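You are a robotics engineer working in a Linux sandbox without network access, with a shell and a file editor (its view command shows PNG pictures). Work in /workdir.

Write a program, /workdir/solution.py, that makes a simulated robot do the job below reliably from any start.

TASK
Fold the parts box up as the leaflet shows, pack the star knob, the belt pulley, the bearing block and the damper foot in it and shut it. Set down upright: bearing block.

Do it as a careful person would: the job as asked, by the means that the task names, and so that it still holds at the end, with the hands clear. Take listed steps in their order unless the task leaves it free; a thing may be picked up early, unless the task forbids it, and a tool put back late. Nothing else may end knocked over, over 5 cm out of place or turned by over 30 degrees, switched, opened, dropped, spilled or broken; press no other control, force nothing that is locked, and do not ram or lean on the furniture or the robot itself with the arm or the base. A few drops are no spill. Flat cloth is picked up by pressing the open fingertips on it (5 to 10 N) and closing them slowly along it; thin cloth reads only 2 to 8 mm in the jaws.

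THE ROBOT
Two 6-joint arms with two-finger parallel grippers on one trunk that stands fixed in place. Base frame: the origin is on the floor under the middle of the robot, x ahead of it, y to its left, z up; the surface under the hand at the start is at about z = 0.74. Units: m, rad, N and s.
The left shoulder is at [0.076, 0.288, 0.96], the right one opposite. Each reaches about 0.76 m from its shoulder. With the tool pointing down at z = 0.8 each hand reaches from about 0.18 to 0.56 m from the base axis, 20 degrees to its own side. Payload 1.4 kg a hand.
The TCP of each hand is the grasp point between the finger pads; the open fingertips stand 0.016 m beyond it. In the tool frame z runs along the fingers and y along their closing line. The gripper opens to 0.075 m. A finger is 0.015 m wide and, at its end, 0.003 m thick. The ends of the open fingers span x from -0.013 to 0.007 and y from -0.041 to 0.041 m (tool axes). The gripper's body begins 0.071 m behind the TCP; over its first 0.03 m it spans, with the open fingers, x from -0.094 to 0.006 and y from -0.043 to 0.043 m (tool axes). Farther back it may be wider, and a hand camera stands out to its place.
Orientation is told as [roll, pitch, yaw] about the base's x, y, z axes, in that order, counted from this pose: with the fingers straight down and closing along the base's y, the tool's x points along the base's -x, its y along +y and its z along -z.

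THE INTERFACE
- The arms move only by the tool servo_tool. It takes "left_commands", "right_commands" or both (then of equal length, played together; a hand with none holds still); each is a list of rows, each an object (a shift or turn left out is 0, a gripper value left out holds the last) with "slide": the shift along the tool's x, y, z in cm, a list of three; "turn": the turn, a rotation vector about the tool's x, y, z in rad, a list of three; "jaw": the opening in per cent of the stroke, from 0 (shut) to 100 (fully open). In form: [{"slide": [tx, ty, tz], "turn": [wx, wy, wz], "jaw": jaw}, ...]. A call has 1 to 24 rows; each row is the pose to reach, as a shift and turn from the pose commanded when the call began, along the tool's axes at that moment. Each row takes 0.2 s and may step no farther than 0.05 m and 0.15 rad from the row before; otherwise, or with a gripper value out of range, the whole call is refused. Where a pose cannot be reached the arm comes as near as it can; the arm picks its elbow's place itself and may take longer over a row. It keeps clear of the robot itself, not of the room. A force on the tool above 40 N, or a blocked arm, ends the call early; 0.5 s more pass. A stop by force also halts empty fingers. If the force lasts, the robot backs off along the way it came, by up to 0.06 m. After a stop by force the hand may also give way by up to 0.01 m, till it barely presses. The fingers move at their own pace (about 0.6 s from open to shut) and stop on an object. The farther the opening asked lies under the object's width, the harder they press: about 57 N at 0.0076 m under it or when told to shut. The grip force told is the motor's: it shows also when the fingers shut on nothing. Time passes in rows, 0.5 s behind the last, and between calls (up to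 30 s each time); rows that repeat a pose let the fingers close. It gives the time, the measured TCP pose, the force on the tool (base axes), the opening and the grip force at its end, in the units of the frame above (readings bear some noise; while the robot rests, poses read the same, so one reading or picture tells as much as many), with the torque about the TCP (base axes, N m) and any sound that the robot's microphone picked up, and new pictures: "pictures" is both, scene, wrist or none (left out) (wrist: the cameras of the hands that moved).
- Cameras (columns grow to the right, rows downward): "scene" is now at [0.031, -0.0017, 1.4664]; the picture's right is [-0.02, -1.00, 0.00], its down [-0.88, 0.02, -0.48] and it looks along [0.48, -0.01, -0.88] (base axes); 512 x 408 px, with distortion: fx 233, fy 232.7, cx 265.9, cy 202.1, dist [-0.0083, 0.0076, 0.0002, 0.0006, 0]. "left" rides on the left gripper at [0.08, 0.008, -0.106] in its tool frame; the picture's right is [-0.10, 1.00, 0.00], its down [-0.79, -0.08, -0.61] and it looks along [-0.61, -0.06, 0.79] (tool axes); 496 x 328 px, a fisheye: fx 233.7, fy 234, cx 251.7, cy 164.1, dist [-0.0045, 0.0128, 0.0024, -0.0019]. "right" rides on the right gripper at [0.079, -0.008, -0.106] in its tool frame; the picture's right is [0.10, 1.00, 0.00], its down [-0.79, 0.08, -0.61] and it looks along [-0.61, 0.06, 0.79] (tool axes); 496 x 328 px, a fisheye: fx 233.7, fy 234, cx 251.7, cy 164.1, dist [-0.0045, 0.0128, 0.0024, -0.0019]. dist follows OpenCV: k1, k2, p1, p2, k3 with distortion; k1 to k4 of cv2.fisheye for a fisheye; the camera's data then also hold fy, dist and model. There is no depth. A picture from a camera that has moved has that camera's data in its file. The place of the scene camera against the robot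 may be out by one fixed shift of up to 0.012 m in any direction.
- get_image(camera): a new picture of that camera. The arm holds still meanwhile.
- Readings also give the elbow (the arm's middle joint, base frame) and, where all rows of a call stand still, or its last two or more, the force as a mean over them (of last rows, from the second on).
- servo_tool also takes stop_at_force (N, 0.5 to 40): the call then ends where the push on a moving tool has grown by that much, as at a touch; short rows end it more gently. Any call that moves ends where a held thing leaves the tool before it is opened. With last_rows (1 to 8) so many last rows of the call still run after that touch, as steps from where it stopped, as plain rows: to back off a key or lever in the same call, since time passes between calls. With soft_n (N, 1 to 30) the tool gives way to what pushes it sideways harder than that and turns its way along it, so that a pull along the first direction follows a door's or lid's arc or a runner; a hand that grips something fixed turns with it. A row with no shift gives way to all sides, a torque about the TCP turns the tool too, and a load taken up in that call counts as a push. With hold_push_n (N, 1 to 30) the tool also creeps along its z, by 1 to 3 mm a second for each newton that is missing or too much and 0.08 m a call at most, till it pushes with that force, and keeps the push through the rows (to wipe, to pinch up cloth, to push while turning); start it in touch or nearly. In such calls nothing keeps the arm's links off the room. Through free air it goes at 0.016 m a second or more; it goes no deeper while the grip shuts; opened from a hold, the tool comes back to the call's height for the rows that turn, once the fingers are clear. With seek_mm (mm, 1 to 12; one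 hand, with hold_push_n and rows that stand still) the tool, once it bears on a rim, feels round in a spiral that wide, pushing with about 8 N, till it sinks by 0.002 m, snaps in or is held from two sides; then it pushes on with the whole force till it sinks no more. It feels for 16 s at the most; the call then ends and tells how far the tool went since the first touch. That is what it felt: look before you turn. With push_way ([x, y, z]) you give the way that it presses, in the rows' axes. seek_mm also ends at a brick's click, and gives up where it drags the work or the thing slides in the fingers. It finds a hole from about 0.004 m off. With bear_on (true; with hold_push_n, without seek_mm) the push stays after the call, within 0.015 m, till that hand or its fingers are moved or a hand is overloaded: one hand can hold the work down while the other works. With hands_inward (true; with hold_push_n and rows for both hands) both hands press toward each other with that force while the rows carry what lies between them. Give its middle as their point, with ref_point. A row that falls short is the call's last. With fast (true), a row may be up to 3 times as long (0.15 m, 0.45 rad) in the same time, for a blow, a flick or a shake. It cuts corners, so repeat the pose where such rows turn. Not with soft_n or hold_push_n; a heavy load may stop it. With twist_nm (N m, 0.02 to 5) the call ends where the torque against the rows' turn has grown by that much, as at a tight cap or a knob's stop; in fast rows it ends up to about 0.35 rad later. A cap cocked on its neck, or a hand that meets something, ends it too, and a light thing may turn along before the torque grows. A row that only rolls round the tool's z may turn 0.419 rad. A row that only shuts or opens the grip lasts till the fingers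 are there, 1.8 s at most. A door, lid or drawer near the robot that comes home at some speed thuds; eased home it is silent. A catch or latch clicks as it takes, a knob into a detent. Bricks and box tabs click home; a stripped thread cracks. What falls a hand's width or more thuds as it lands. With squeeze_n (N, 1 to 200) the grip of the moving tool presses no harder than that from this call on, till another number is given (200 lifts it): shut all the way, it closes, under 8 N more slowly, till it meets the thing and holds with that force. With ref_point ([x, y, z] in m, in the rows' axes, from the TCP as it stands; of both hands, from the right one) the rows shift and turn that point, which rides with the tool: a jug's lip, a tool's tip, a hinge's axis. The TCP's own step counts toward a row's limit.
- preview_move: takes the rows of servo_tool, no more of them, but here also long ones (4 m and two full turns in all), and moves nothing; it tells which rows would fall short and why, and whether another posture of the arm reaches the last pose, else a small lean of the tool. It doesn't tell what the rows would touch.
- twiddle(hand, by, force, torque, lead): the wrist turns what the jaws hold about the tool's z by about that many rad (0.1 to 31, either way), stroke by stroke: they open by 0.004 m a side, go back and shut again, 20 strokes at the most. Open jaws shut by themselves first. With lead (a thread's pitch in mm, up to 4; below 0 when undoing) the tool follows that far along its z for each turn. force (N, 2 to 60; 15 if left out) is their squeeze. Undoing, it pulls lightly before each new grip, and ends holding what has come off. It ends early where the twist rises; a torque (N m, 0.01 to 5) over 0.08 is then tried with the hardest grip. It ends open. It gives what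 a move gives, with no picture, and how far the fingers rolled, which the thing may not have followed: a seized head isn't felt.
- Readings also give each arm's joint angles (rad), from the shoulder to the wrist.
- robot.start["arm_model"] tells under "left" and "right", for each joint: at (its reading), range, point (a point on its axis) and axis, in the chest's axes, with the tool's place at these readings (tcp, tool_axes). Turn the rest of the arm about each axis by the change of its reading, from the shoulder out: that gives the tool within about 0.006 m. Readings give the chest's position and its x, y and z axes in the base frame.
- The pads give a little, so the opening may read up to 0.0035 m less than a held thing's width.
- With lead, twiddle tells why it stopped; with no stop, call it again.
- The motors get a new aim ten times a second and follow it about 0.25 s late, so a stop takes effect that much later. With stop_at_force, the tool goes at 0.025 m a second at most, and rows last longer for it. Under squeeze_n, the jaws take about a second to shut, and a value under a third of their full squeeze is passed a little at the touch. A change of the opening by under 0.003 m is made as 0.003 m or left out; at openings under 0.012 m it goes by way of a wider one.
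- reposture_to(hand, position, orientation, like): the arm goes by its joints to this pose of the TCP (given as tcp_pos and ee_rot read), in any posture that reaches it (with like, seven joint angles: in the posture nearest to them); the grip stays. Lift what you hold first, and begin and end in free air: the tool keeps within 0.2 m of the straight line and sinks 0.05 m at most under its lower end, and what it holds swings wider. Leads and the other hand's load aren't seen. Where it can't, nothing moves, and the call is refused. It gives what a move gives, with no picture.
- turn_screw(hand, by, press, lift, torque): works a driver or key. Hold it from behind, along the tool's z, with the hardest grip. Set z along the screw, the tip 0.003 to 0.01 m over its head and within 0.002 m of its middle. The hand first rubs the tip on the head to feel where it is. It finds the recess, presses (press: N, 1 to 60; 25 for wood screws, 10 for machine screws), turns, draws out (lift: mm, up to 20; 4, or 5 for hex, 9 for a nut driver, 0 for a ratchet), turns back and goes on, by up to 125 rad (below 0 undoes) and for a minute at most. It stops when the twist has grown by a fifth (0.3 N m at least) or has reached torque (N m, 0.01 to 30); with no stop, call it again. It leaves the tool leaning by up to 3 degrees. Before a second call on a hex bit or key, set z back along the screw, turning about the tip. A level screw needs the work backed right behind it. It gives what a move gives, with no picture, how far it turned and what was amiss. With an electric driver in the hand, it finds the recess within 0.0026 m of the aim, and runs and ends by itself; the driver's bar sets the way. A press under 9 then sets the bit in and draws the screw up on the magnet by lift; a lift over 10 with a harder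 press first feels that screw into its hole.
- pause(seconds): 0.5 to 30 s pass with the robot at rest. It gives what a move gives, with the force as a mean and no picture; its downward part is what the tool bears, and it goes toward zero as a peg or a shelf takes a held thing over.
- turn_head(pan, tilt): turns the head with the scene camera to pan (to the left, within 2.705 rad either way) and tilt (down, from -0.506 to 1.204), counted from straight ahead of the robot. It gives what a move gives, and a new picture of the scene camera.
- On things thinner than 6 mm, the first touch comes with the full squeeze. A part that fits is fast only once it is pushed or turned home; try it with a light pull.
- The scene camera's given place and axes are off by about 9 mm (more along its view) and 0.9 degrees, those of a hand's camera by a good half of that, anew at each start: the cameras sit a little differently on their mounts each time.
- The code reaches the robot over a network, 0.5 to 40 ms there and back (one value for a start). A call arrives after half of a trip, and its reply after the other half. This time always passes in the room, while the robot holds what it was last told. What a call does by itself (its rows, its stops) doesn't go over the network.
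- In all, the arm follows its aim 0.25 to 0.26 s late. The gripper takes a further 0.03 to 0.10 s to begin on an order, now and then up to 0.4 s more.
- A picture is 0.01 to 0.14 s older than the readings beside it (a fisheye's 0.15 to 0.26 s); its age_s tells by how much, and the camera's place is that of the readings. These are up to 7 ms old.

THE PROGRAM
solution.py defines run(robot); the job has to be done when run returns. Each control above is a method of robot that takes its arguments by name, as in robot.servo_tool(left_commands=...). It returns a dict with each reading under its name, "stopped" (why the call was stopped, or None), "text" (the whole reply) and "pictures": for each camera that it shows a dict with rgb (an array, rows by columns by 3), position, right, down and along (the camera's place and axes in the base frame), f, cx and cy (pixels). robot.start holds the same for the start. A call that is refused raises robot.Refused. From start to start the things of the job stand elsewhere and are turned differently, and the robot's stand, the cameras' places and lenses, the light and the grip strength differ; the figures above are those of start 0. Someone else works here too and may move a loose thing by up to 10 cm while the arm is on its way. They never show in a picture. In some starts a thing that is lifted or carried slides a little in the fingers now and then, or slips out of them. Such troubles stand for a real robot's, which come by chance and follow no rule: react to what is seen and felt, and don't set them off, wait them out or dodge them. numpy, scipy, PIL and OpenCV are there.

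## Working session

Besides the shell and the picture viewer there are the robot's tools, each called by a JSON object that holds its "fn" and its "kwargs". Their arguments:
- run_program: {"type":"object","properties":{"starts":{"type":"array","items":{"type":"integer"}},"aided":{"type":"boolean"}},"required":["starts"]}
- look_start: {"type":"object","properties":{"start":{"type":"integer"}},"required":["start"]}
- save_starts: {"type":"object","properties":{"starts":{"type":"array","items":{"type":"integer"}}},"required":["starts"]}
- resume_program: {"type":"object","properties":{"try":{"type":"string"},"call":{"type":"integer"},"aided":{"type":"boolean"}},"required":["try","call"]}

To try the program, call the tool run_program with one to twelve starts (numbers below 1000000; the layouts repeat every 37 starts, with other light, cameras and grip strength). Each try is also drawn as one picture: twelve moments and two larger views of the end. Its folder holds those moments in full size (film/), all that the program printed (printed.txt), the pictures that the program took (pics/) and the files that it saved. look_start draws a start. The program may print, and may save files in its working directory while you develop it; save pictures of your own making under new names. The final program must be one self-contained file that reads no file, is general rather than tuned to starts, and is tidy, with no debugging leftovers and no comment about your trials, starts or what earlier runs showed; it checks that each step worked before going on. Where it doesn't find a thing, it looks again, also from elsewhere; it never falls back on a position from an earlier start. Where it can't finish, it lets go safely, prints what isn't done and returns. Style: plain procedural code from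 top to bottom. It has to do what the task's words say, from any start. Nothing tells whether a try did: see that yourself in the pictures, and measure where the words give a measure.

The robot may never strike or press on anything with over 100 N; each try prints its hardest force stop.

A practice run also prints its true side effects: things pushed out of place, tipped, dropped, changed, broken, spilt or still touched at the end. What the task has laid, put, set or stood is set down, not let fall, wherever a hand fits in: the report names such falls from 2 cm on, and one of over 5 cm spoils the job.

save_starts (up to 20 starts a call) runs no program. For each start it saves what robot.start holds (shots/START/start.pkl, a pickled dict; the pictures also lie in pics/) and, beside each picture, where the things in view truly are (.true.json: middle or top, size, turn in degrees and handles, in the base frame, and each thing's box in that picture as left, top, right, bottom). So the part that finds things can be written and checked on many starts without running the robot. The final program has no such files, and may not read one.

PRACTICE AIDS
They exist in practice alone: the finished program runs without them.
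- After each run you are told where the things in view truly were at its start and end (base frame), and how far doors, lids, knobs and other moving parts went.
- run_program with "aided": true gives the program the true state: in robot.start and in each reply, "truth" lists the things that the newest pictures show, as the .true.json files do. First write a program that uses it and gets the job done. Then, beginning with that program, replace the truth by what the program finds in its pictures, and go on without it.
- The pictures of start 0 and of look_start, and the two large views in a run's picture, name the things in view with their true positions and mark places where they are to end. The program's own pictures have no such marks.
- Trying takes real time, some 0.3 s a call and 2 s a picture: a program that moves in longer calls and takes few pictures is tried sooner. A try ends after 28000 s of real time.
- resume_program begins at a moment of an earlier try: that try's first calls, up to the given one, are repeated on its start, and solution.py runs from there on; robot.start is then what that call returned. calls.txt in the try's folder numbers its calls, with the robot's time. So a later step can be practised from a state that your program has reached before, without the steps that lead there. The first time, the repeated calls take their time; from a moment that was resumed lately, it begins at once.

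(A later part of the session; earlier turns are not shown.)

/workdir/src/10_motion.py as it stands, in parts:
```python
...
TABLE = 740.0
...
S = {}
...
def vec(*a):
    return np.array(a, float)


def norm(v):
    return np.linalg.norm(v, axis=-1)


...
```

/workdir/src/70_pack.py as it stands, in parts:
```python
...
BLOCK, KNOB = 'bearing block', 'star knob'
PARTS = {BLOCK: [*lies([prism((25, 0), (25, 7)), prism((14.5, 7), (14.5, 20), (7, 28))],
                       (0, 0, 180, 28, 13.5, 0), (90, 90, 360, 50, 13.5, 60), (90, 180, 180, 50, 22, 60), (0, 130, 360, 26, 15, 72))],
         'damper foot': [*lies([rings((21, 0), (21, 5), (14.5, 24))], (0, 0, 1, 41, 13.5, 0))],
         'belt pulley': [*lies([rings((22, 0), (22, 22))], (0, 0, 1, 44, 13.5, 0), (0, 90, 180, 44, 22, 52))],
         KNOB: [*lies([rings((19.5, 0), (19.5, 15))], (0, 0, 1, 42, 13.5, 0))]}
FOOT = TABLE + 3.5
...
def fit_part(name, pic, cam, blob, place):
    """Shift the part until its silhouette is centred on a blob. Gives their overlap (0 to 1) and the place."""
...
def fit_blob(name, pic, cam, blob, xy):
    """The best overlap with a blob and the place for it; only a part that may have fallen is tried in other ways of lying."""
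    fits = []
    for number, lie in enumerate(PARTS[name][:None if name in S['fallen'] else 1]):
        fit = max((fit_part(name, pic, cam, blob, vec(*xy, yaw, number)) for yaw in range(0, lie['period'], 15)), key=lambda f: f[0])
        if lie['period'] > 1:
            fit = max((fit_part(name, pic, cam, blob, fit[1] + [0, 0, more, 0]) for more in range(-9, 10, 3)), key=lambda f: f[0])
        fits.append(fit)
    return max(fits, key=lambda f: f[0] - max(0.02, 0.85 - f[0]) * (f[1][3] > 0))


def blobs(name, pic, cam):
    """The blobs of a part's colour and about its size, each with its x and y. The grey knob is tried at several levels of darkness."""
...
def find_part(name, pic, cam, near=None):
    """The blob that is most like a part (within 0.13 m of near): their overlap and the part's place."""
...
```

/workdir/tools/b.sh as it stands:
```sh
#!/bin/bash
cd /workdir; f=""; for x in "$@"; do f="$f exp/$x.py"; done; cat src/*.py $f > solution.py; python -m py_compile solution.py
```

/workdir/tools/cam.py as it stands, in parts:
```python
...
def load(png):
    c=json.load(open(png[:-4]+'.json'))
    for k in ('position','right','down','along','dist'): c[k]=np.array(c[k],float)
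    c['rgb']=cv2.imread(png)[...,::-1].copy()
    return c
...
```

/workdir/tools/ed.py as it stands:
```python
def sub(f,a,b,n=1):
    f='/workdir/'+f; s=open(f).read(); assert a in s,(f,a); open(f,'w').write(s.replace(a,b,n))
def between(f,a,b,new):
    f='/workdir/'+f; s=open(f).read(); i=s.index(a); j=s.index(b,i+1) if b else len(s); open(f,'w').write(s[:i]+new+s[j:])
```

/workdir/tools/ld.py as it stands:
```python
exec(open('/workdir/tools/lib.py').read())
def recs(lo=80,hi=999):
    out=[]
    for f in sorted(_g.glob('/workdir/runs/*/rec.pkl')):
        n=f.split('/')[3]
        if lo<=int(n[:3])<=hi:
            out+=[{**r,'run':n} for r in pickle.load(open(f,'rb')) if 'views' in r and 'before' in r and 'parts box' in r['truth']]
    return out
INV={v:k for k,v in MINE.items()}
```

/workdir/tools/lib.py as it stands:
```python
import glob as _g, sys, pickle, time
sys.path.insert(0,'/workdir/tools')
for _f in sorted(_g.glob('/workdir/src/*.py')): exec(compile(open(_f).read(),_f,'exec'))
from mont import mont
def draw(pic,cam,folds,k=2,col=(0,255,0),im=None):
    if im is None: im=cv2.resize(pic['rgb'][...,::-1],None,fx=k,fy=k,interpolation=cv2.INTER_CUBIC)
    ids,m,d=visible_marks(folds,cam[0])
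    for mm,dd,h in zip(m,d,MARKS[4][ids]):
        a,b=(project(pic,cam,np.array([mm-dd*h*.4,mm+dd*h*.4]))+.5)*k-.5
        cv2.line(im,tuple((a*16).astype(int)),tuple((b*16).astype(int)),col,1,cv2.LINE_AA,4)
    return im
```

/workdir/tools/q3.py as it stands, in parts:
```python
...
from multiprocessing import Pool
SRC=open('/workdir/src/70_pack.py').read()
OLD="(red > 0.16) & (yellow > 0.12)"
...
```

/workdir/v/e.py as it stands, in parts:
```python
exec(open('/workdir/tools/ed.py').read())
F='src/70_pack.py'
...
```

```bash
cd /workdir && grep -n "star knob" runs/148*/trace.txt | tail -12; python - <<'E'
exec(open('/workdir/tools/ld.py').read())
R=pickle.load(open('/workdir/runs/148_start169/rec.pkl','rb'))
rs=[r for r in R if r['tag']=='part' and r['name']==KNOB and 445<r['calls']<480]
print([(r['calls'],r['truth'] and (r['truth']['centre'],r['truth']['tilt'])) for r in rs])
ims=[cv2.resize(r['pic']['rgb'],(620,410)) for r in rs[:4]]
cv2.imwrite('v/a.png',np.vstack([np.hstack(ims[:2]),np.hstack(ims[2:4])])[...,::-1])
E
```

```text
358:518 see star knob 0.08 [-39.1 -12.7]  lie 0 tilt 90
359:518 plan star knob [ 38.   1. 285.  12.  15.  12.] [('belt pulley', 'right', 36)]
370:528 see star knob 0.82 [ 3.7 -2.3]  lie 0 tilt 90
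374:531 see star knob 0.08 [-38.6 -12.3]  lie 0 tilt 90
375:531 plan star knob [ 38.   1. 285.  12.  15.  12.] [('belt pulley', 'right', 36)]
386:541 see star knob 0.82 [ 3.7 -2.4]  lie 0 tilt 90
390:544 see star knob 0.10 [-43.2 -55.1]  lie 0 tilt 90
391:544 plan star knob [ 38.   1. 285.  12.  15.  12.] [('belt pulley', 'right', 36)]
402:554 see star knob 0.82 [ 3.7 -2.3]  lie 0 tilt 90
406:557 see star knob 0.07 [-39.  -12.6]  lie 0 tilt 90
407:557 plan star knob [ 38.   1. 285.  12.  15.  12.] [('belt pulley', 'right', 36)]
418:567 see star knob 0.82 [ 3.6 -2.3]  lie 0 tilt 90
[(453, ([0.409, 0.002, 0.76], 90)), (463, ([0.409, 0.002, 0.76], 90)), (466, ([0.409, 0.002, 0.76], 90)), (476, ([0.409, 0.002, 0.76], 90)), (479, ([0.409, 0.002, 0.76], 90))]
```

View /workdir/v/a.png

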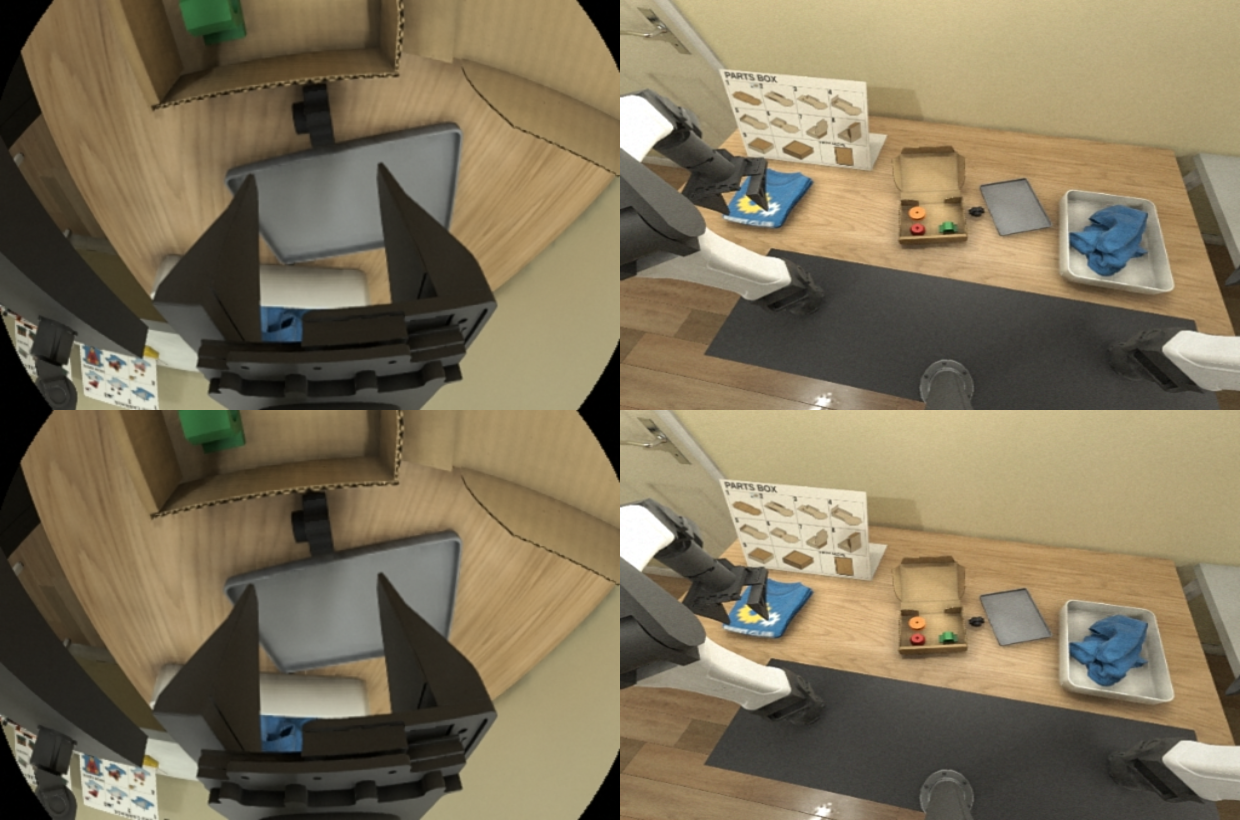

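```bash
cd /workdir && python - <<'E'
exec(open('/workdir/tools/ed.py').read())
sub('src/70_pack.py',"""(0, 0, 1, 42, 13.5, 0))]}""","""(0, 0, 1, 42, 13.5, 0), (0, 90, 180, 42, 20, 52))]}""")
E
python - <<'E'
exec(open('/workdir/tools/ld.py').read())
for run in ('148_start169','146_start166','145_start167','144_start169','141_start169'):
    R=pickle.load(open(f'/workdir/runs/{run}/rec.pkl','rb')); S.update([r for r in R if 'state' in r][0]['state']); S['fallen']=set(PARTS)
    out=[]
    for r in [r for r in R if r['tag']=='part' and r['name']==KNOB and r['truth']][:16]:
        near=r['near']
        o,p=find_part(KNOB,r['pic'],r['cam'],near); d=p[:2]-vec(*r['truth']['centre'][:2])*1000-S['err'][:2]
        out.append('%d:%.2f L%d t%d d%.0f'%(r['calls'],o,p[3],r['truth']['tilt'],norm(d)))
    print(run,'; '.join(out))
E
```

```text
148_start169 238:0.89 L0 t0 d9; 259:0.87 L0 t0 d9; 304:0.88 L0 t0 d9; 307:1.00 L0 t0 d3; 310:1.00 L0 t0 d2; 325:0.87 L0 t0 d11; 341:0.85 L0 t0 d11; 386:0.96 L1 t90 d3; 453:0.75 L1 t90 d4; 463:0.92 L1 t90 d4; 466:0.78 L1 t90 d4; 476:0.92 L1 t90 d4; 479:0.78 L1 t90 d8; 489:0.95 L1 t90 d4; 492:0.78 L1 t90 d9; 502:0.93 L1 t90 d4
146_start166 235:1.00 L0 t0 d6; 256:1.00 L0 t0 d6; 288:0.88 L0 t0 d6; 317:0.86 L0 t0 d5; 367:0.87 L0 t0 d5; 394:1.00 L0 t0 d6; 419:1.00 L0 t0 d6; 470:1.00 L0 t0 d6; 515:1.00 L0 t0 d6; 518:0.85 L0 t0 d5; 521:0.81 L0 t0 d6; 536:0.81 L1 t66 d13; 537:0.07 L0 t66 d224; 540:0.16 L0 t66 d17; 543:0.55 L0 t66 d9; 547:0.09 L0 t66 d214
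145_start167 237:1.00 L0 t0 d4; 240:0.83 L0 t0 d1; 243:1.00 L0 t0 d0; 258:0.84 L0 t44 d8; 279:0.87 L0 t44 d9; 306:0.84 L0 t44 d9; 357:0.84 L0 t44 d3; 360:0.84 L0 t44 d4; 363:0.83 L1 t44 d9; 377:0.85 L0 t44 d5
144_start169 238:0.89 L0 t0 d9; 259:0.87 L0 t0 d9; 287:0.88 L0 t0 d9; 315:0.95 L1 t0 d6; 342:0.93 L1 t0 d6; 370:0.93 L0 t0 d8; 398:0.89 L0 t0 d9; 426:0.81 L0 t0 d10; 454:0.91 L0 t0 d8; 482:0.88 L0 t0 d9
141_start169 238:0.89 L0 t0 d9; 307:0.87 L1 t0 d6; 310:0.77 L0 t0 d12; 326:0.89 L1 t180 d14; 327:0.92 L1 t180 d16; 330:0.89 L0 t180 d9; 334:0.84 L0 t180 d1; 338:0.87 L1 t180 d14; 341:0.87 L0 t180 d3; 345:0.88 L1 t180 d20; 359:0.92 L1 t180 d13; 360:0.91 L1 t180 d16; 363:0.85 L0 t180 d2; 367:0.87 L1 t180 d14; 370:0.86 L0 t180 d4; 374:0.89 L1 t180 d21
```

```bash
cd /workdir && cat > tools/k10.py <<'E'
exec(open('/workdir/tools/ld.py').read())
from multiprocessing import Pool
def one(run):
    R=pickle.load(open(run,'rb')); st=[r for r in R if 'state' in r]
    if not st: return []
    S.update(st[0]['state']); S['fallen']=set(PARTS); out=[]; seen=set()
    for r in [r for r in R if r['tag']=='part' and r['truth'] and r['name']!='damper foot']:
        name=r['name']; head=r['pic']['rgb'].shape[0]>400; key=(name,head,tuple(r['truth']['centre']),tuple(np.round(r['cam'][0]/15)))
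        if key in seen: continue
        seen.add(key); t=vec(*r['truth']['centre'][:2])*1000+S['err'][:2]
        best=[0]*len(PARTS[name])
        for blob,xy in blobs(name,r['pic'],r['cam']):
            if norm(xy-t)<30:
                for n,lie in enumerate(PARTS[name]):
                    fit=max((fit_part(name,r['pic'],r['cam'],blob,vec(*xy,yaw,n)) for yaw in range(0,lie['period'],15)),key=lambda f:f[0])
                    best[n]=max(best[n],fit[0])
        if max(best)>0: out.append((name,head,r['truth']['tilt'],best[0],max(best[1:])))
    return out
res=sum(Pool(4).map(one,sorted(_g.glob('/workdir/runs/14[1-8]*/rec.pkl'))),[])
for name in PARTS:
    for head in (False,True):
        for lab,f in (('flat',lambda t:t<20 or (t>160 and name!=BLOCK)),('side',lambda t:not(t<20 or (t>160 and name!=BLOCK)))):
            a=[r for r in res if r[0]==name and r[1]==head and f(r[2])]
            if a: print(name,'head' if head else 'hand',lab,len(a),' '.join('%.0f%+.0f'%(100*r[3],100*(r[4]-r[3]))+('' if lab=='flat' else '@%d'%r[2]) for r in sorted(a,key=lambda r:r[3]-r[4])[:12 if lab=='flat' else 20]))
E
time python tools/k10.py
```

```text
bearing block hand flat 28 45+5 67+0 84-2 90-4 90-5 93-5 95-5 96-5 82-6 88-6 91-7 93-7
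bearing block hand side 12 68+22@90 71+22@90 68+21@90 71+21@90 71+20@90 72+18@90 70+18@90 70+15@61 73+6@61 76+5@61 78+4@61 73+2@90
bearing block head flat 15 57+15 70+12 67+11 36+11 70+10 70+10 70+10 70+10 70+10 69+8 71+7 73+7
bearing block head side 3 51+16@90 60+15@90 80+3@62
belt pulley hand flat 30 74-4 87-5 96-6 89-6 94-6 95-7 93-7 60-7 96-8 95-9 98-10 96-10
belt pulley hand side 24 78+18@90 77+16@90 65+16@90 68+15@90 80+14@90 73+14@90 81+13@90 71+12@90 81+12@90 73+12@90 82+10@90 81+10@90 85+10@90 83+9@90 84+9@90 81+9@90 76+8@90 86+7@90 87+7@90 84+6@90
belt pulley head flat 17 74+10 78+9 77+9 86+8 77+8 80+8 80+7 80+7 80+7 85+7 79+7 85+6
belt pulley head side 8 71+16@90 73+12@90 79+11@90 75+10@90 82+9@90 81+9@90 81+9@90 82+7@90
star knob hand flat 28 61+21 72+18 72+17 76+10 81+10 57+9 70+8 86+5 83+3 85+3 84+3 85+2
star knob hand side 11 40+27@66 57+17@90 64+14@90 62+13@66 57+12@66 75+8@44 53+0@66 85+0@44 84-4@44 84-5@44 69-19@66
star knob head flat 19 81+7 53+6 85+4 68+2 70+0 89-0 89-2 89-2 89-2 89-2 68-3 68-3
star knob head side 4 59+19@66 83+10@90 62+8@66 84-5@44
real	0m11.668s
user	0m19.951s
sys	0m1.053s
```

```bash
cd /workdir && python - <<'E'
exec(open('/workdir/tools/ed.py').read())
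f='src/70_pack.py'
sub(f,'''    """The best overlap with a blob and the place for it; only a part that may have fallen is tried in other ways of lying."""
    fits = []
    for number, lie in enumerate(PARTS[name][:None if name in S['fallen'] else 1]):''','''    """The best overlap with a blob and the place for it. Other ways of lying are tried for a part that may have fallen, seen from close by."""
    fits = []
    for number, lie in enumerate(PARTS[name] if name in S['fallen'] and cam[0][2] < TABLE + 400 else PARTS[name][:1]):''')
sub(f,"max(0.02, 0.85 - f[0])","max(0.12 if name == KNOB else 0.02, 0.85 - f[0])")
E
tools/b.sh r0 r1
```

```text
(no output)
```

{"fn": "run_program", "kwargs": {"starts": [171,172,173,174,175,176,177,178,179,180], "aided": true}}

```text
start 171: the program ran to its end; ended at 862 s after 371 calls; force stops 0; side effects: none; picture: runs/149_start171/film.png
truly, at the start (base frame, m): parts box middle [0.45, 0.038, 0.741], turned -91.0 degrees; star knob middle [0.421, -0.173, 0.756], turned -82.0 degrees; parts box inside top [0.452, 0.038, 0.743], turned -91.0 degrees; belt pulley middle [0.431, -0.244, 0.755], turned -82.0 degrees; bearing block middle [0.518, -0.159, 0.758], turned 8.0 degrees; damper foot middle [0.528, -0.23, 0.756], turned -82.0 degrees; parts box wall top middle [0.332, 0.039, 0.741], turned to -0.0 degrees (shut 90.0, open 0.0); parts box inner wall middle [0.308, 0.04, 0.741], turned to 0.0 degrees (shut 90.0, open 0.0); parts box front wall middle [0.357, 0.039, 0.741], turned to -0.0 degrees (shut 90.0, open 0.0); parts box left front ear middle [0.356, 0.147, 0.741], turned to -0.0 degrees (shut 90.0, open 0.0); parts box right front ear middle [0.353, -0.069, 0.741], turned to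 -0.0 degrees (shut 90.0, open 0.0); order tray middle [0.476, -0.202, 0.747], turned -82.0 degrees; parts box left side middle [0.452, 0.146, 0.741], turned to 0.0 degrees (shut 90.0, open 0.0); parts box right side middle [0.449, -0.07, 0.741], turned to 0.0 degrees (shut 90.0, open 0.0); parts box back wall middle [0.543, 0.036, 0.741], turned to -0.0 degrees (shut 90.0, open 0.0); parts box left back ear middle [0.544, 0.144, 0.741], turned to 0.0 degrees (shut 90.0, open 0.0)
truly, at the end (base frame, m): parts box inside top [0.375, 0.071, 0.743], turned -88.0 degrees; folded blue t-shirt middle [0.455, 0.495, 0.771], turned -89.0 degrees; folded blue t-shirt middle [0.465, 0.499, 0.75], turned -91.0 degrees; blue t-shirt middle [0.488, -0.449, 0.777], its own corners (two of the hem, then the upper outer ends) [[0.464, -0.478, 0.745], [0.475, -0.419, 0.745], [0.458, -0.36, 0.745], [0.534, -0.495, 0.745]], the middle of its top edge [0.502, -0.422, 0.804], 19% lying open; shirt basket middle [0.48, -0.44, 0.77], turned -90.0 degrees; parts box left side middle [0.371, 0.157, 0.763], turned to 90.4 degrees (shut 90.0, open 0.0); parts box left lid wing middle [0.374, 0.153, 0.765], turned to 87.6 degrees (shut 90.0, open 0.0); order tray middle [0.476, -0.202, 0.747], turned -82.0 degrees; parts box wall top middle [0.304, 0.069, 0.785], turned to 88.5 degrees (shut 90.0, open 0.0)
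truly, parts that move: parts box wall top turns from 90 (shut) to 0 (open) degrees: -0 at the start, -0 to 97.8 on the way, 88.5 at the end; parts box inner wall turns from 90 (shut) to 0 (open) degrees: 0 at the start, 0 to 108.4 on the way, 90.5 at the end; parts box front wall turns from 90 (shut) to 0 (open) degrees: -0 at the start, -0 to 90.6 on the way, 89.3 at the end; parts box left front ear turns from 90 (shut) to 0 (open) degrees: -0 at the start, -28.7 to 147.2 on the way, 89.6 at the end; parts box right front ear turns from 90 (shut) to 0 (open) degrees: -0 at the start, -40.9 to 147.4 on the way, 89.5 at the end; parts box left side turns from 90 (shut) to 0 (open) degrees: 0 at the start, 0 to 146.8 on the way, 90.4 at the end; parts box right side turns from 90 (shut) to 0 (open) degrees: 0 at the start, 0 to 149.7 on the way, 89.9 at the end; parts box back wall turns from 90 (shut) to 0 (open) degrees: -0 at the start, -0.8 to 90.6 on the way, 90.1 at the end
drag [ 2 -6  1]; err [5.8 2.5 0.7] edge 267 taken -114
61:; 72:RS13; 83:LS12; 93:LS86 LBE-13 LFE-13; 103:RS88 RBE-18 RFE-18; 114:RS78 RFE86; 125:LS78 LFE86; 140:RS88 LS86 FW21; 158:FW89 IW88 WT91; 173:LBE88; 189:RBE85; 236:LS91 BW38 LW61 RW62 FL66; 258:bel r-20 [1 3] ; 279:dam r36 [ 2 -2] ; 299:sta r0 [-1 -2] ; 322:bea r28 [1 0] ; 326:; 338:; 370:RBE90 BW90 LID93 LW88 RW88 FL87; The box is folded, packed and shut.

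start 172: the program ran to its end; ended at 884 s after 382 calls; force stops 0; side effects: none; picture: runs/149_start172/film.png
truly, at the start (base frame, m): parts box middle [0.471, 0.147, 0.741], turned -125.0 degrees; star knob middle [0.37, -0.071, 0.756], turned -88.0 degrees; parts box inside top [0.473, 0.146, 0.743], turned -125.0 degrees; belt pulley middle [0.372, -0.143, 0.755], turned -88.0 degrees; bearing block middle [0.468, -0.068, 0.758], turned 2.0 degrees; damper foot middle [0.47, -0.14, 0.756], turned -88.0 degrees; parts box right front ear middle [0.331, 0.114, 0.741], turned to -0.0 degrees (shut 90.0, open 0.0); parts box inner wall middle [0.355, 0.229, 0.741], turned to 0.0 degrees (shut 90.0, open 0.0); parts box wall top middle [0.375, 0.215, 0.741], turned to -0.0 degrees (shut 90.0, open 0.0); parts box front wall middle [0.395, 0.201, 0.741], turned to -0.0 degrees (shut 90.0, open 0.0); blue t-shirt middle [0.438, -0.349, 0.777], its own corners (two of the hem, then the upper outer ends) [[0.414, -0.378, 0.745], [0.425, -0.319, 0.745], [0.408, -0.26, 0.745], [0.484, -0.395, 0.745]], the middle of its top edge [0.452, -0.322, 0.804], 19% lying open; parts box right side middle [0.409, 0.059, 0.741], turned to 0.0 degrees (shut 90.0, open 0.0); shirt basket middle [0.43, -0.34, 0.77], turned -90.0 degrees; parts box left front ear middle [0.456, 0.29, 0.741], turned to -0.0 degrees (shut 90.0, open 0.0); parts box right back ear middle [0.485, 0.006, 0.741], turned to 0.0 degrees (shut 90.0, open 0.0); parts box left side middle [0.534, 0.236, 0.741], turned to 0.0 degrees (shut 90.0, open 0.0)
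truly, at the end (base frame, m): parts box inside top [0.384, 0.082, 0.743], turned -87.0 degrees; folded blue t-shirt middle [0.405, 0.595, 0.771], turned -89.0 degrees; blue t-shirt middle [0.438, -0.349, 0.777], its own corners (two of the hem, then the upper outer ends) [[0.414, -0.378, 0.745], [0.425, -0.319, 0.745], [0.408, -0.26, 0.745], [0.484, -0.395, 0.745]], the middle of its top edge [0.452, -0.322, 0.804], 19% lying open; shirt basket middle [0.43, -0.34, 0.77], turned -90.0 degrees; folded blue t-shirt middle [0.415, 0.599, 0.75], turned -91.0 degrees; parts box left side middle [0.377, 0.168, 0.763], turned to 90.4 degrees (shut 90.0, open 0.0); parts box left lid wing middle [0.381, 0.164, 0.767], turned to 87.6 degrees (shut 90.0, open 0.0); parts box wall top middle [0.314, 0.077, 0.785], turned to 89.2 degrees (shut 90.0, open 0.0)
truly, parts that move: parts box right front ear turns from 90 (shut) to 0 (open) degrees: -0 at the start, -27.9 to 148.4 on the way, 89.6 at the end; parts box inner wall turns from 90 (shut) to 0 (open) degrees: 0 at the start, 0 to 109.3 on the way, 89.8 at the end; parts box wall top turns from 90 (shut) to 0 (open) degrees: -0 at the start, -0 to 97.8 on the way, 89.2 at the end; parts box front wall turns from 90 (shut) to 0 (open) degrees: -0 at the start, -0 to 90.7 on the way, 89.3 at the end; parts box right side turns from 90 (shut) to 0 (open) degrees: 0 at the start, 0 to 146.6 on the way, 90.6 at the end; parts box left front ear turns from 90 (shut) to 0 (open) degrees: -0 at the start, -39.2 to 141.7 on the way, 89.6 at the end; parts box right back ear turns from 90 (shut) to 0 (open) degrees: 0 at the start, -27.9 to 146.3 on the way, 89.5 at the end; parts box left side turns from 90 (shut) to 0 (open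) degrees: 0 at the start, 0 to 149.2 on the way, 90.4 at the end
drag [ 0 11  0]; err [ 4.6 -7.7 -1.6] edge 217 taken -39
62:; 73:RS14; 84:RS18 LS12; 94:LS87 LBE-18 LFE-18; 104:RS86 RBE-12 RFE-12; 115:RS77 RFE87; 126:LS77 LFE83; 141:RS86 LS88 FW21; 162:LFE90 FW89 IW88 WT91; 177:LBE91; 192:RBE86; 239:BW39 LW63 RW60 FL68; 265:dam r-12 [ 5 -2] ; 286:sta l36 [-1 -3] ; 302:glance0.40; 310:bel r0 [3 1] ; 333:bea r28 [0 2] ; 337:; 349:; 381:BW90 LID92 LW88 RW88 FL88; The box is folded, packed and shut.

start 173: the program ran to its end; ended at 893 s after 386 calls; force stops 0; side effects: none; picture: runs/149_start173/film.png
truly, at the start (base frame, m): parts box middle [0.3, 0.133, 0.741], turned -104.0 degrees; star knob middle [0.305, -0.094, 0.756], turned -96.0 degrees; parts box inside top [0.302, 0.133, 0.743], turned -104.0 degrees; belt pulley middle [0.298, -0.166, 0.755], turned -96.0 degrees; bearing block middle [0.403, -0.103, 0.758], turned -6.0 degrees; damper foot middle [0.396, -0.175, 0.756], turned -96.0 degrees; order tray middle [0.352, -0.135, 0.747], turned -96.0 degrees; blue t-shirt middle [0.388, -0.399, 0.777], its own corners (two of the hem, then the upper outer ends) [[0.364, -0.428, 0.745], [0.375, -0.369, 0.745], [0.358, -0.31, 0.745], [0.434, -0.445, 0.745]], the middle of its top edge [0.402, -0.372, 0.804], 19% lying open; shirt basket middle [0.38, -0.39, 0.77], turned -90.0 degrees; parts box right side middle [0.274, 0.028, 0.741], turned to 0.0 degrees (shut 90.0, open 0.0); parts box right front ear middle [0.182, 0.051, 0.741], turned to -0.0 degrees (shut 90.0, open 0.0); parts box right back ear middle [0.364, 0.006, 0.741], turned to 0.0 degrees (shut 90.0, open 0.0); parts box front wall middle [0.21, 0.156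, 0.741], turned to -0.0 degrees (shut 90.0, open 0.0); parts box wall top middle [0.186, 0.162, 0.741], turned to -0.0 degrees (shut 90.0, open 0.0); parts box back wall middle [0.391, 0.111, 0.741], turned to -0.0 degrees (shut 90.0, open 0.0); parts box inner wall middle [0.162, 0.167, 0.741], turned to -0.0 degrees (shut 90.0, open 0.0)
truly, at the end (base frame, m): parts box inside top [0.381, 0.081, 0.743], turned -87.0 degrees; folded blue t-shirt middle [0.355, 0.545, 0.771], turned -89.0 degrees; blue t-shirt middle [0.388, -0.399, 0.777], its own corners (two of the hem, then the upper outer ends) [[0.364, -0.428, 0.745], [0.375, -0.369, 0.745], [0.358, -0.31, 0.745], [0.434, -0.445, 0.745]], the middle of its top edge [0.402, -0.372, 0.804], 19% lying open; shirt basket middle [0.38, -0.39, 0.77], turned -90.0 degrees; folded blue t-shirt middle [0.365, 0.549, 0.75], turned -91.0 degrees; parts box left side middle [0.374, 0.167, 0.763], turned to 89.9 degrees (shut 90.0, open 0.0); parts box left lid wing middle [0.377, 0.163, 0.765], turned to 87.5 degrees (shut 90.0, open 0.0); order tray middle [0.351, -0.135, 0.747], turned -96.0 degrees; box leaflet middle [0.633, 0.464, 0.873], turned -88.0 degrees; parts box wall top middle [0.311, 0.077, 0.785], turned to 89.4 degrees (shut 90.0, open 0.0)
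truly, parts that move: parts box right side turns from 90 (shut) to 0 (open) degrees: 0 at the start, 0 to 147.3 on the way, 89.9 at the end; parts box right front ear turns from 90 (shut) to 0 (open) degrees: -0 at the start, -31.1 to 147.6 on the way, 89.5 at the end; parts box right back ear turns from 90 (shut) to 0 (open) degrees: 0 at the start, -31.1 to 145.7 on the way, 89.8 at the end; parts box front wall turns from 90 (shut) to 0 (open) degrees: -0 at the start, -0 to 90.7 on the way, 89.3 at the end; parts box wall top turns from 90 (shut) to 0 (open) degrees: -0 at the start, -0 to 97.7 on the way, 89.4 at the end; parts box back wall turns from 90 (shut) to 0 (open) degrees: -0 at the start, -0.9 to 90.6 on the way, 90.4 at the end; parts box inner wall turns from 90 (shut) to 0 (open) degrees: -0 at the start, -0 to 103.9 on the way, 89.6 at the end; parts box left front ear turns from 90 (shut) to 0 (open) degrees: -0 at the start, -29.9 to 142.9 on the way, 89.5 at the end
miss r 2; drag [-17  11  -2]; drag [-8  5  1]; err [ 5.3 -5.2 -1. ] edge 193 taken -57
69:; 80:RS14; 91:LS12; 101:LS86 LBE-14 LFE-14; 111:RS86 RBE-14 RFE-14; 122:RS78 RFE87; 133:LS79 LFE84; 148:RS87 LS87 FW21; 169:LFE90 FW89 IW88 WT91; 184:LBE88; 199:RBE86; 246:LS91 BW38 LID5 LW63 RW61 FL66; 271:bel r-20 [3 1] ; 292:sta l36 [-1 -1] ; 313:bea r12 [0 1] ; 329:glance0.40; 337:dam r12 [0 1] ; 341:; 353:; 385:BW90 LID92 LW88 RW88 FL88; The box is folded, packed and shut.

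start 174: the program ran to its end; ended at 866 s after 371 calls; force stops 0; side effects: none; picture: runs/149_start174/film.png
truly, at the start (base frame, m): parts box middle [0.417, 0.265, 0.741], turned -94.0 degrees; star knob middle [0.544, 0.052, 0.756], turned 179.0 degrees; parts box inside top [0.419, 0.265, 0.743], turned -94.0 degrees; belt pulley middle [0.472, 0.053, 0.755], turned 179.0 degrees; bearing block middle [0.542, -0.046, 0.758], turned -91.0 degrees; damper foot middle [0.47, -0.045, 0.756], turned 179.0 degrees; parts box front wall middle [0.324, 0.272, 0.741], turned to -0.0 degrees (shut 90.0, open 0.0); parts box wall top middle [0.3, 0.273, 0.741], turned to -0.0 degrees (shut 90.0, open 0.0); parts box inner wall middle [0.275, 0.275, 0.741], turned to -0.0 degrees (shut 90.0, open 0.0); parts box right front ear middle [0.314, 0.164, 0.741], turned to -0.0 degrees (shut 90.0, open 0.0); parts box right side middle [0.41, 0.157, 0.741], turned to 0.0 degrees (shut 90.0, open 0.0); parts box left front ear middle [0.33, 0.379, 0.741], turned to -0.0 degrees (shut 90.0, open 0.0); parts box left side middle [0.425, 0.373, 0.741], turned to 0.0 degrees (shut 90.0, open 0.0); parts box back wall middle [0.51, 0.258, 0.741], turned to -0.0 degrees (shut 90.0, open 0.0); parts box right back ear middle [0.502, 0.151, 0.741], turned to 0.0 degrees (shut 90.0, open 0.0); parts box left back ear middle [0.518, 0.366, 0.741], turned to 0.0 degrees (shut 90.0, open 0.0)
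truly, at the end (base frame, m): parts box inside top [0.383, 0.206, 0.743], turned -86.0 degrees; parts box left side middle [0.376, 0.293, 0.763], turned to 89.8 degrees (shut 90.0, open 0.0); parts box left lid wing middle [0.379, 0.289, 0.767], turned to 87.5 degrees (shut 90.0, open 0.0); parts box wall top middle [0.313, 0.202, 0.785], turned to 88.8 degrees (shut 90.0, open 0.0); parts box front wall middle [0.31, 0.202, 0.763], turned to 89.3 degrees (shut 90.0, open 0.0); parts box lid flap middle [0.32, 0.202, 0.765], turned to 89.6 degrees (shut 90.0, open 0.0); parts box lid middle [0.386, 0.206, 0.783], turned to 90.6 degrees (shut 90.0, open 0.0); folded blue t-shirt middle [0.455, 0.695, 0.771], turned -89.0 degrees; blue t-shirt middle [0.488, -0.249, 0.777], its own corners (two of the hem, then the upper outer ends) [[0.464, -0.278, 0.745], [0.475, -0.219, 0.745], [0.458, -0.16, 0.745], [0.534, -0.295, 0.745]], the middle of its top edge [0.502, -0.222, 0.804], 19% lying open; folded blue t-shirt middle [0.465, 0.7, 0.75], turned -91.0 degrees; shirt basket middle [0.48, -0.24, 0.77], turned -90.0 degrees; parts box back wall middle [0.453, 0.211, 0.763], turned to 90.4 degrees (shut 90.0, open 0.0); parts box right lid wing middle [0.389, 0.124, 0.767], turned to 87.3 degrees (shut 90.0, open 0.0); parts box right side middle [0.387, 0.12, 0.763], turned to 89.2 degrees (shut 90.0, open 0.0)
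truly, parts that move: parts box front wall turns from 90 (shut) to 0 (open) degrees: -0 at the start, -0 to 91.4 on the way, 89.3 at the end; parts box wall top turns from 90 (shut) to 0 (open) degrees: -0 at the start, -0 to 96.3 on the way, 88.8 at the end; parts box inner wall turns from 90 (shut) to 0 (open) degrees: -0 at the start, -0 to 104.4 on the way, 90.2 at the end; parts box right front ear turns from 90 (shut) to 0 (open) degrees: -0 at the start, -21.9 to 150 on the way, 89.5 at the end; parts box right side turns from 90 (shut) to 0 (open) degrees: 0 at the start, 0 to 143.9 on the way, 89.2 at the end; parts box left front ear turns from 90 (shut) to 0 (open) degrees: -0 at the start, -29 to 137.8 on the way, 89.6 at the end; parts box left side turns from 90 (shut) to 0 (open) degrees: 0 at the start, 0 to 146.8 on the way, 89.8 at the end; parts box back wall turns from 90 (shut) to 0 (open) degrees: -0 at the start, -0.8 to 90.6 on the way, 90.4 at the end
drag [1 1 1]; miss r 7; err [ 1.3 -2.4 -0.1] edge 263 taken 99
59:; 70:RS13; 81:RS18 LS12; 91:LS86 LBE-13 LFE-13; 100:RS84 RBE-8 RFE-8; 111:RS76 RFE88; 122:LS78 LFE81; 137:RS84 LS86 FW19; 158:RS89 LFE90 FW89 IW88 WT91; 173:LBE84; 188:RBE83(90); 235:LS92 BW36 LW59 RW63 FL64; 261:bea r28 [-2  0] ; 282:dam l36 [-1 -4] ; 302:bel l20 [-1 -2] ; 322:sta l36 [-4 -3] ; 326:; 338:; 370:RBE90 LBE90 BW93 LID91 LW88 RW87(94) FL90; The box is folded, packed and shut.

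start 175: the program ran to its end; ended at 941 s after 405 calls; force stops 0; side effects: none; picture: runs/149_start175/film.png
truly, at the start (base frame, m): parts box middle [0.356, 0.091, 0.741], turned -85.0 degrees; star knob middle [0.447, -0.259, 0.756], turned 90.0 degrees; parts box inside top [0.357, 0.091, 0.743], turned -85.0 degrees; belt pulley middle [0.448, -0.187, 0.755], turned 90.0 degrees; bearing block middle [0.349, -0.259, 0.758], turned 180.0 degrees; damper foot middle [0.35, -0.187, 0.756], turned 90.0 degrees; parts box right front ear middle [0.271, -0.025, 0.741], turned to -0.0 degrees (shut 90.0, open 0.0); parts box front wall middle [0.263, 0.083, 0.741], turned to -0.0 degrees (shut 90.0, open 0.0); parts box wall top middle [0.238, 0.08, 0.741], turned to -0.0 degrees (shut 90.0, open 0.0); parts box inner wall middle [0.214, 0.078, 0.741], turned to -0.0 degrees (shut 90.0, open 0.0); parts box right side middle [0.366, -0.017, 0.741], turned to 0.0 degrees (shut 90.0, open 0.0); order tray middle [0.398, -0.223, 0.747], turned 90.0 degrees; blue t-shirt middle [0.438, -0.449, 0.777], its own corners (two of the hem, then the upper outer ends) [[0.414, -0.478, 0.745], [0.425, -0.419, 0.745], [0.408, -0.36, 0.745], [0.484, -0.495, 0.745]], the middle of its top edge [0.452, -0.422, 0.804], 19% lying open; shirt basket middle [0.43, -0.44, 0.77], turned -90.0 degrees; parts box right back ear middle [0.458, -0.008, 0.741], turned to 0.0 degrees (shut 90.0, open 0.0); parts box left front ear middle [0.251, 0.19, 0.741], turned to -0.0 degrees (shut 90.0, open 0.0)
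truly, at the end (base frame, m): parts box inside top [0.39, 0.084, 0.743], turned -85.0 degrees; blue t-shirt middle [0.438, -0.449, 0.777], its own corners (two of the hem, then the upper outer ends) [[0.414, -0.478, 0.745], [0.425, -0.419, 0.745], [0.408, -0.36, 0.745], [0.484, -0.495, 0.745]], the middle of its top edge [0.452, -0.422, 0.804], 19% lying open; folded blue t-shirt middle [0.405, 0.495, 0.771], turned -89.0 degrees; shirt basket middle [0.43, -0.44, 0.77], turned -90.0 degrees; folded blue t-shirt middle [0.415, 0.499, 0.75], turned -91.0 degrees; order tray middle [0.398, -0.223, 0.747], turned 90.0 degrees; parts box left side middle [0.38, 0.17, 0.763], turned to 90.4 degrees (shut 90.0, open 0.0)
truly, parts that move: parts box right front ear turns from 90 (shut) to 0 (open) degrees: -0 at the start, -30.1 to 147 on the way, 89.5 at the end; parts box front wall turns from 90 (shut) to 0 (open) degrees: -0 at the start, -0 to 90.7 on the way, 89.3 at the end; parts box wall top turns from 90 (shut) to 0 (open) degrees: -0 at the start, -0 to 97.7 on the way, 89 at the end; parts box inner wall turns from 90 (shut) to 0 (open) degrees: -0 at the start, -0 to 104.7 on the way, 90 at the end; parts box right side turns from 90 (shut) to 0 (open) degrees: 0 at the start, 0 to 147.1 on the way, 89.7 at the end; parts box right back ear turns from 90 (shut) to 0 (open) degrees: 0 at the start, -30.1 to 147.4 on the way, 89.7 at the end; parts box left front ear turns from 90 (shut) to 0 (open) degrees: -0 at the start, -28.4 to 146.3 on the way, 89.6 at the end; parts box left side turns from 90 (shut) to 0 (open) degrees: 0 at the start, 0 to 146.8 on the way, 90.4 at the end
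miss l 0; miss r 0; miss r 1; miss r 2; miss r 3; drag [-15   9   3]; drag [-7  7  2]; err [ -4.  -10.4  -2. ] edge 206 taken -150
88:; 99:RS13; 110:LS12; 120:LS86 LBE-13 LFE-13; 130:RS86 RBE-13 RFE-13; 141:RS79 RFE86; 152:LS78 LFE86; 167:RS87 LS86 FW21; 188:FW89 IW88 WT91; 203:LBE91; 218:RBE87; 265:LS91 BW37 LW60 RW62 FL63; 282:glance0.38; 290:bel r-20 [ 2 -3] ; 310:dam r36 [ 1 -5] ; 333:sta r0 [0 0] ; 356:bea r12 [0 2] ; 360:; 372:; 404:BW93 LID93(88) LW88 RW88(95) FL88; The box is folded, packed and shut.

start 176: the program ran to its end; ended at 899 s after 383 calls; force stops 0; side effects: none; picture: runs/149_start176/film.png
truly, at the start (base frame, m): parts box middle [0.473, 0.194, 0.741], turned -80.0 degrees; star knob middle [0.389, -0.015, 0.756], turned -85.0 degrees; parts box inside top [0.475, 0.194, 0.743], turned -80.0 degrees; belt pulley middle [0.395, -0.087, 0.755], turned -85.0 degrees; bearing block middle [0.487, -0.007, 0.758], turned 5.0 degrees; damper foot middle [0.493, -0.079, 0.756], turned -85.0 degrees; parts box inner wall middle [0.333, 0.169, 0.741], turned to -0.0 degrees (shut 90.0, open 0.0); parts box wall top middle [0.357, 0.173, 0.741], turned to -0.0 degrees (shut 90.0, open 0.0); parts box front wall middle [0.381, 0.178, 0.741], turned to -0.0 degrees (shut 90.0, open 0.0); parts box left front ear middle [0.36, 0.284, 0.741], turned to -0.0 degrees (shut 90.0, open 0.0); parts box right front ear middle [0.398, 0.071, 0.741], turned to -0.0 degrees (shut 90.0, open 0.0); blue t-shirt middle [0.538, -0.299, 0.777], its own corners (two of the hem, then the upper outer ends) [[0.514, -0.328, 0.745], [0.525, -0.269, 0.745], [0.508, -0.21, 0.745], [0.584, -0.345, 0.745]], the middle of its top edge [0.552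, -0.272, 0.804], 19% lying open; parts box left side middle [0.454, 0.3, 0.741], turned to 0.0 degrees (shut 90.0, open 0.0); shirt basket middle [0.53, -0.29, 0.77], turned -90.0 degrees; parts box right side middle [0.492, 0.087, 0.741], turned to 0.0 degrees (shut 90.0, open 0.0); order tray middle [0.442, -0.047, 0.747], turned -85.0 degrees
truly, at the end (base frame, m): parts box inside top [0.389, 0.138, 0.743], turned -89.0 degrees; parts box left side middle [0.385, 0.224, 0.763], turned to 90.5 degrees (shut 90.0, open 0.0); parts box left lid wing middle [0.388, 0.22, 0.765], turned to 87.6 degrees (shut 90.0, open 0.0); folded blue t-shirt middle [0.505, 0.645, 0.771], turned -89.0 degrees; parts box wall top middle [0.319, 0.136, 0.785], turned to 89.6 degrees (shut 90.0, open 0.0); parts box front wall middle [0.315, 0.136, 0.763], turned to 89.3 degrees (shut 90.0, open 0.0); folded blue t-shirt middle [0.515, 0.649, 0.75], turned -91.0 degrees; parts box lid middle [0.392, 0.138, 0.781], turned to 92.5 degrees (shut 90.0, open 0.0); blue t-shirt middle [0.538, -0.299, 0.777], its own corners (two of the hem, then the upper outer ends) [[0.514, -0.328, 0.745], [0.525, -0.269, 0.745], [0.508, -0.21, 0.745], [0.584, -0.345, 0.745]], the middle of its top edge [0.552, -0.272, 0.804], 19% lying open; shirt basket middle [0.53, -0.29, 0.77], turned -90.0 degrees; parts box back wall middle [0.459, 0.139, 0.763], turned to 90.4 degrees (shut 90.0, open 0.0)
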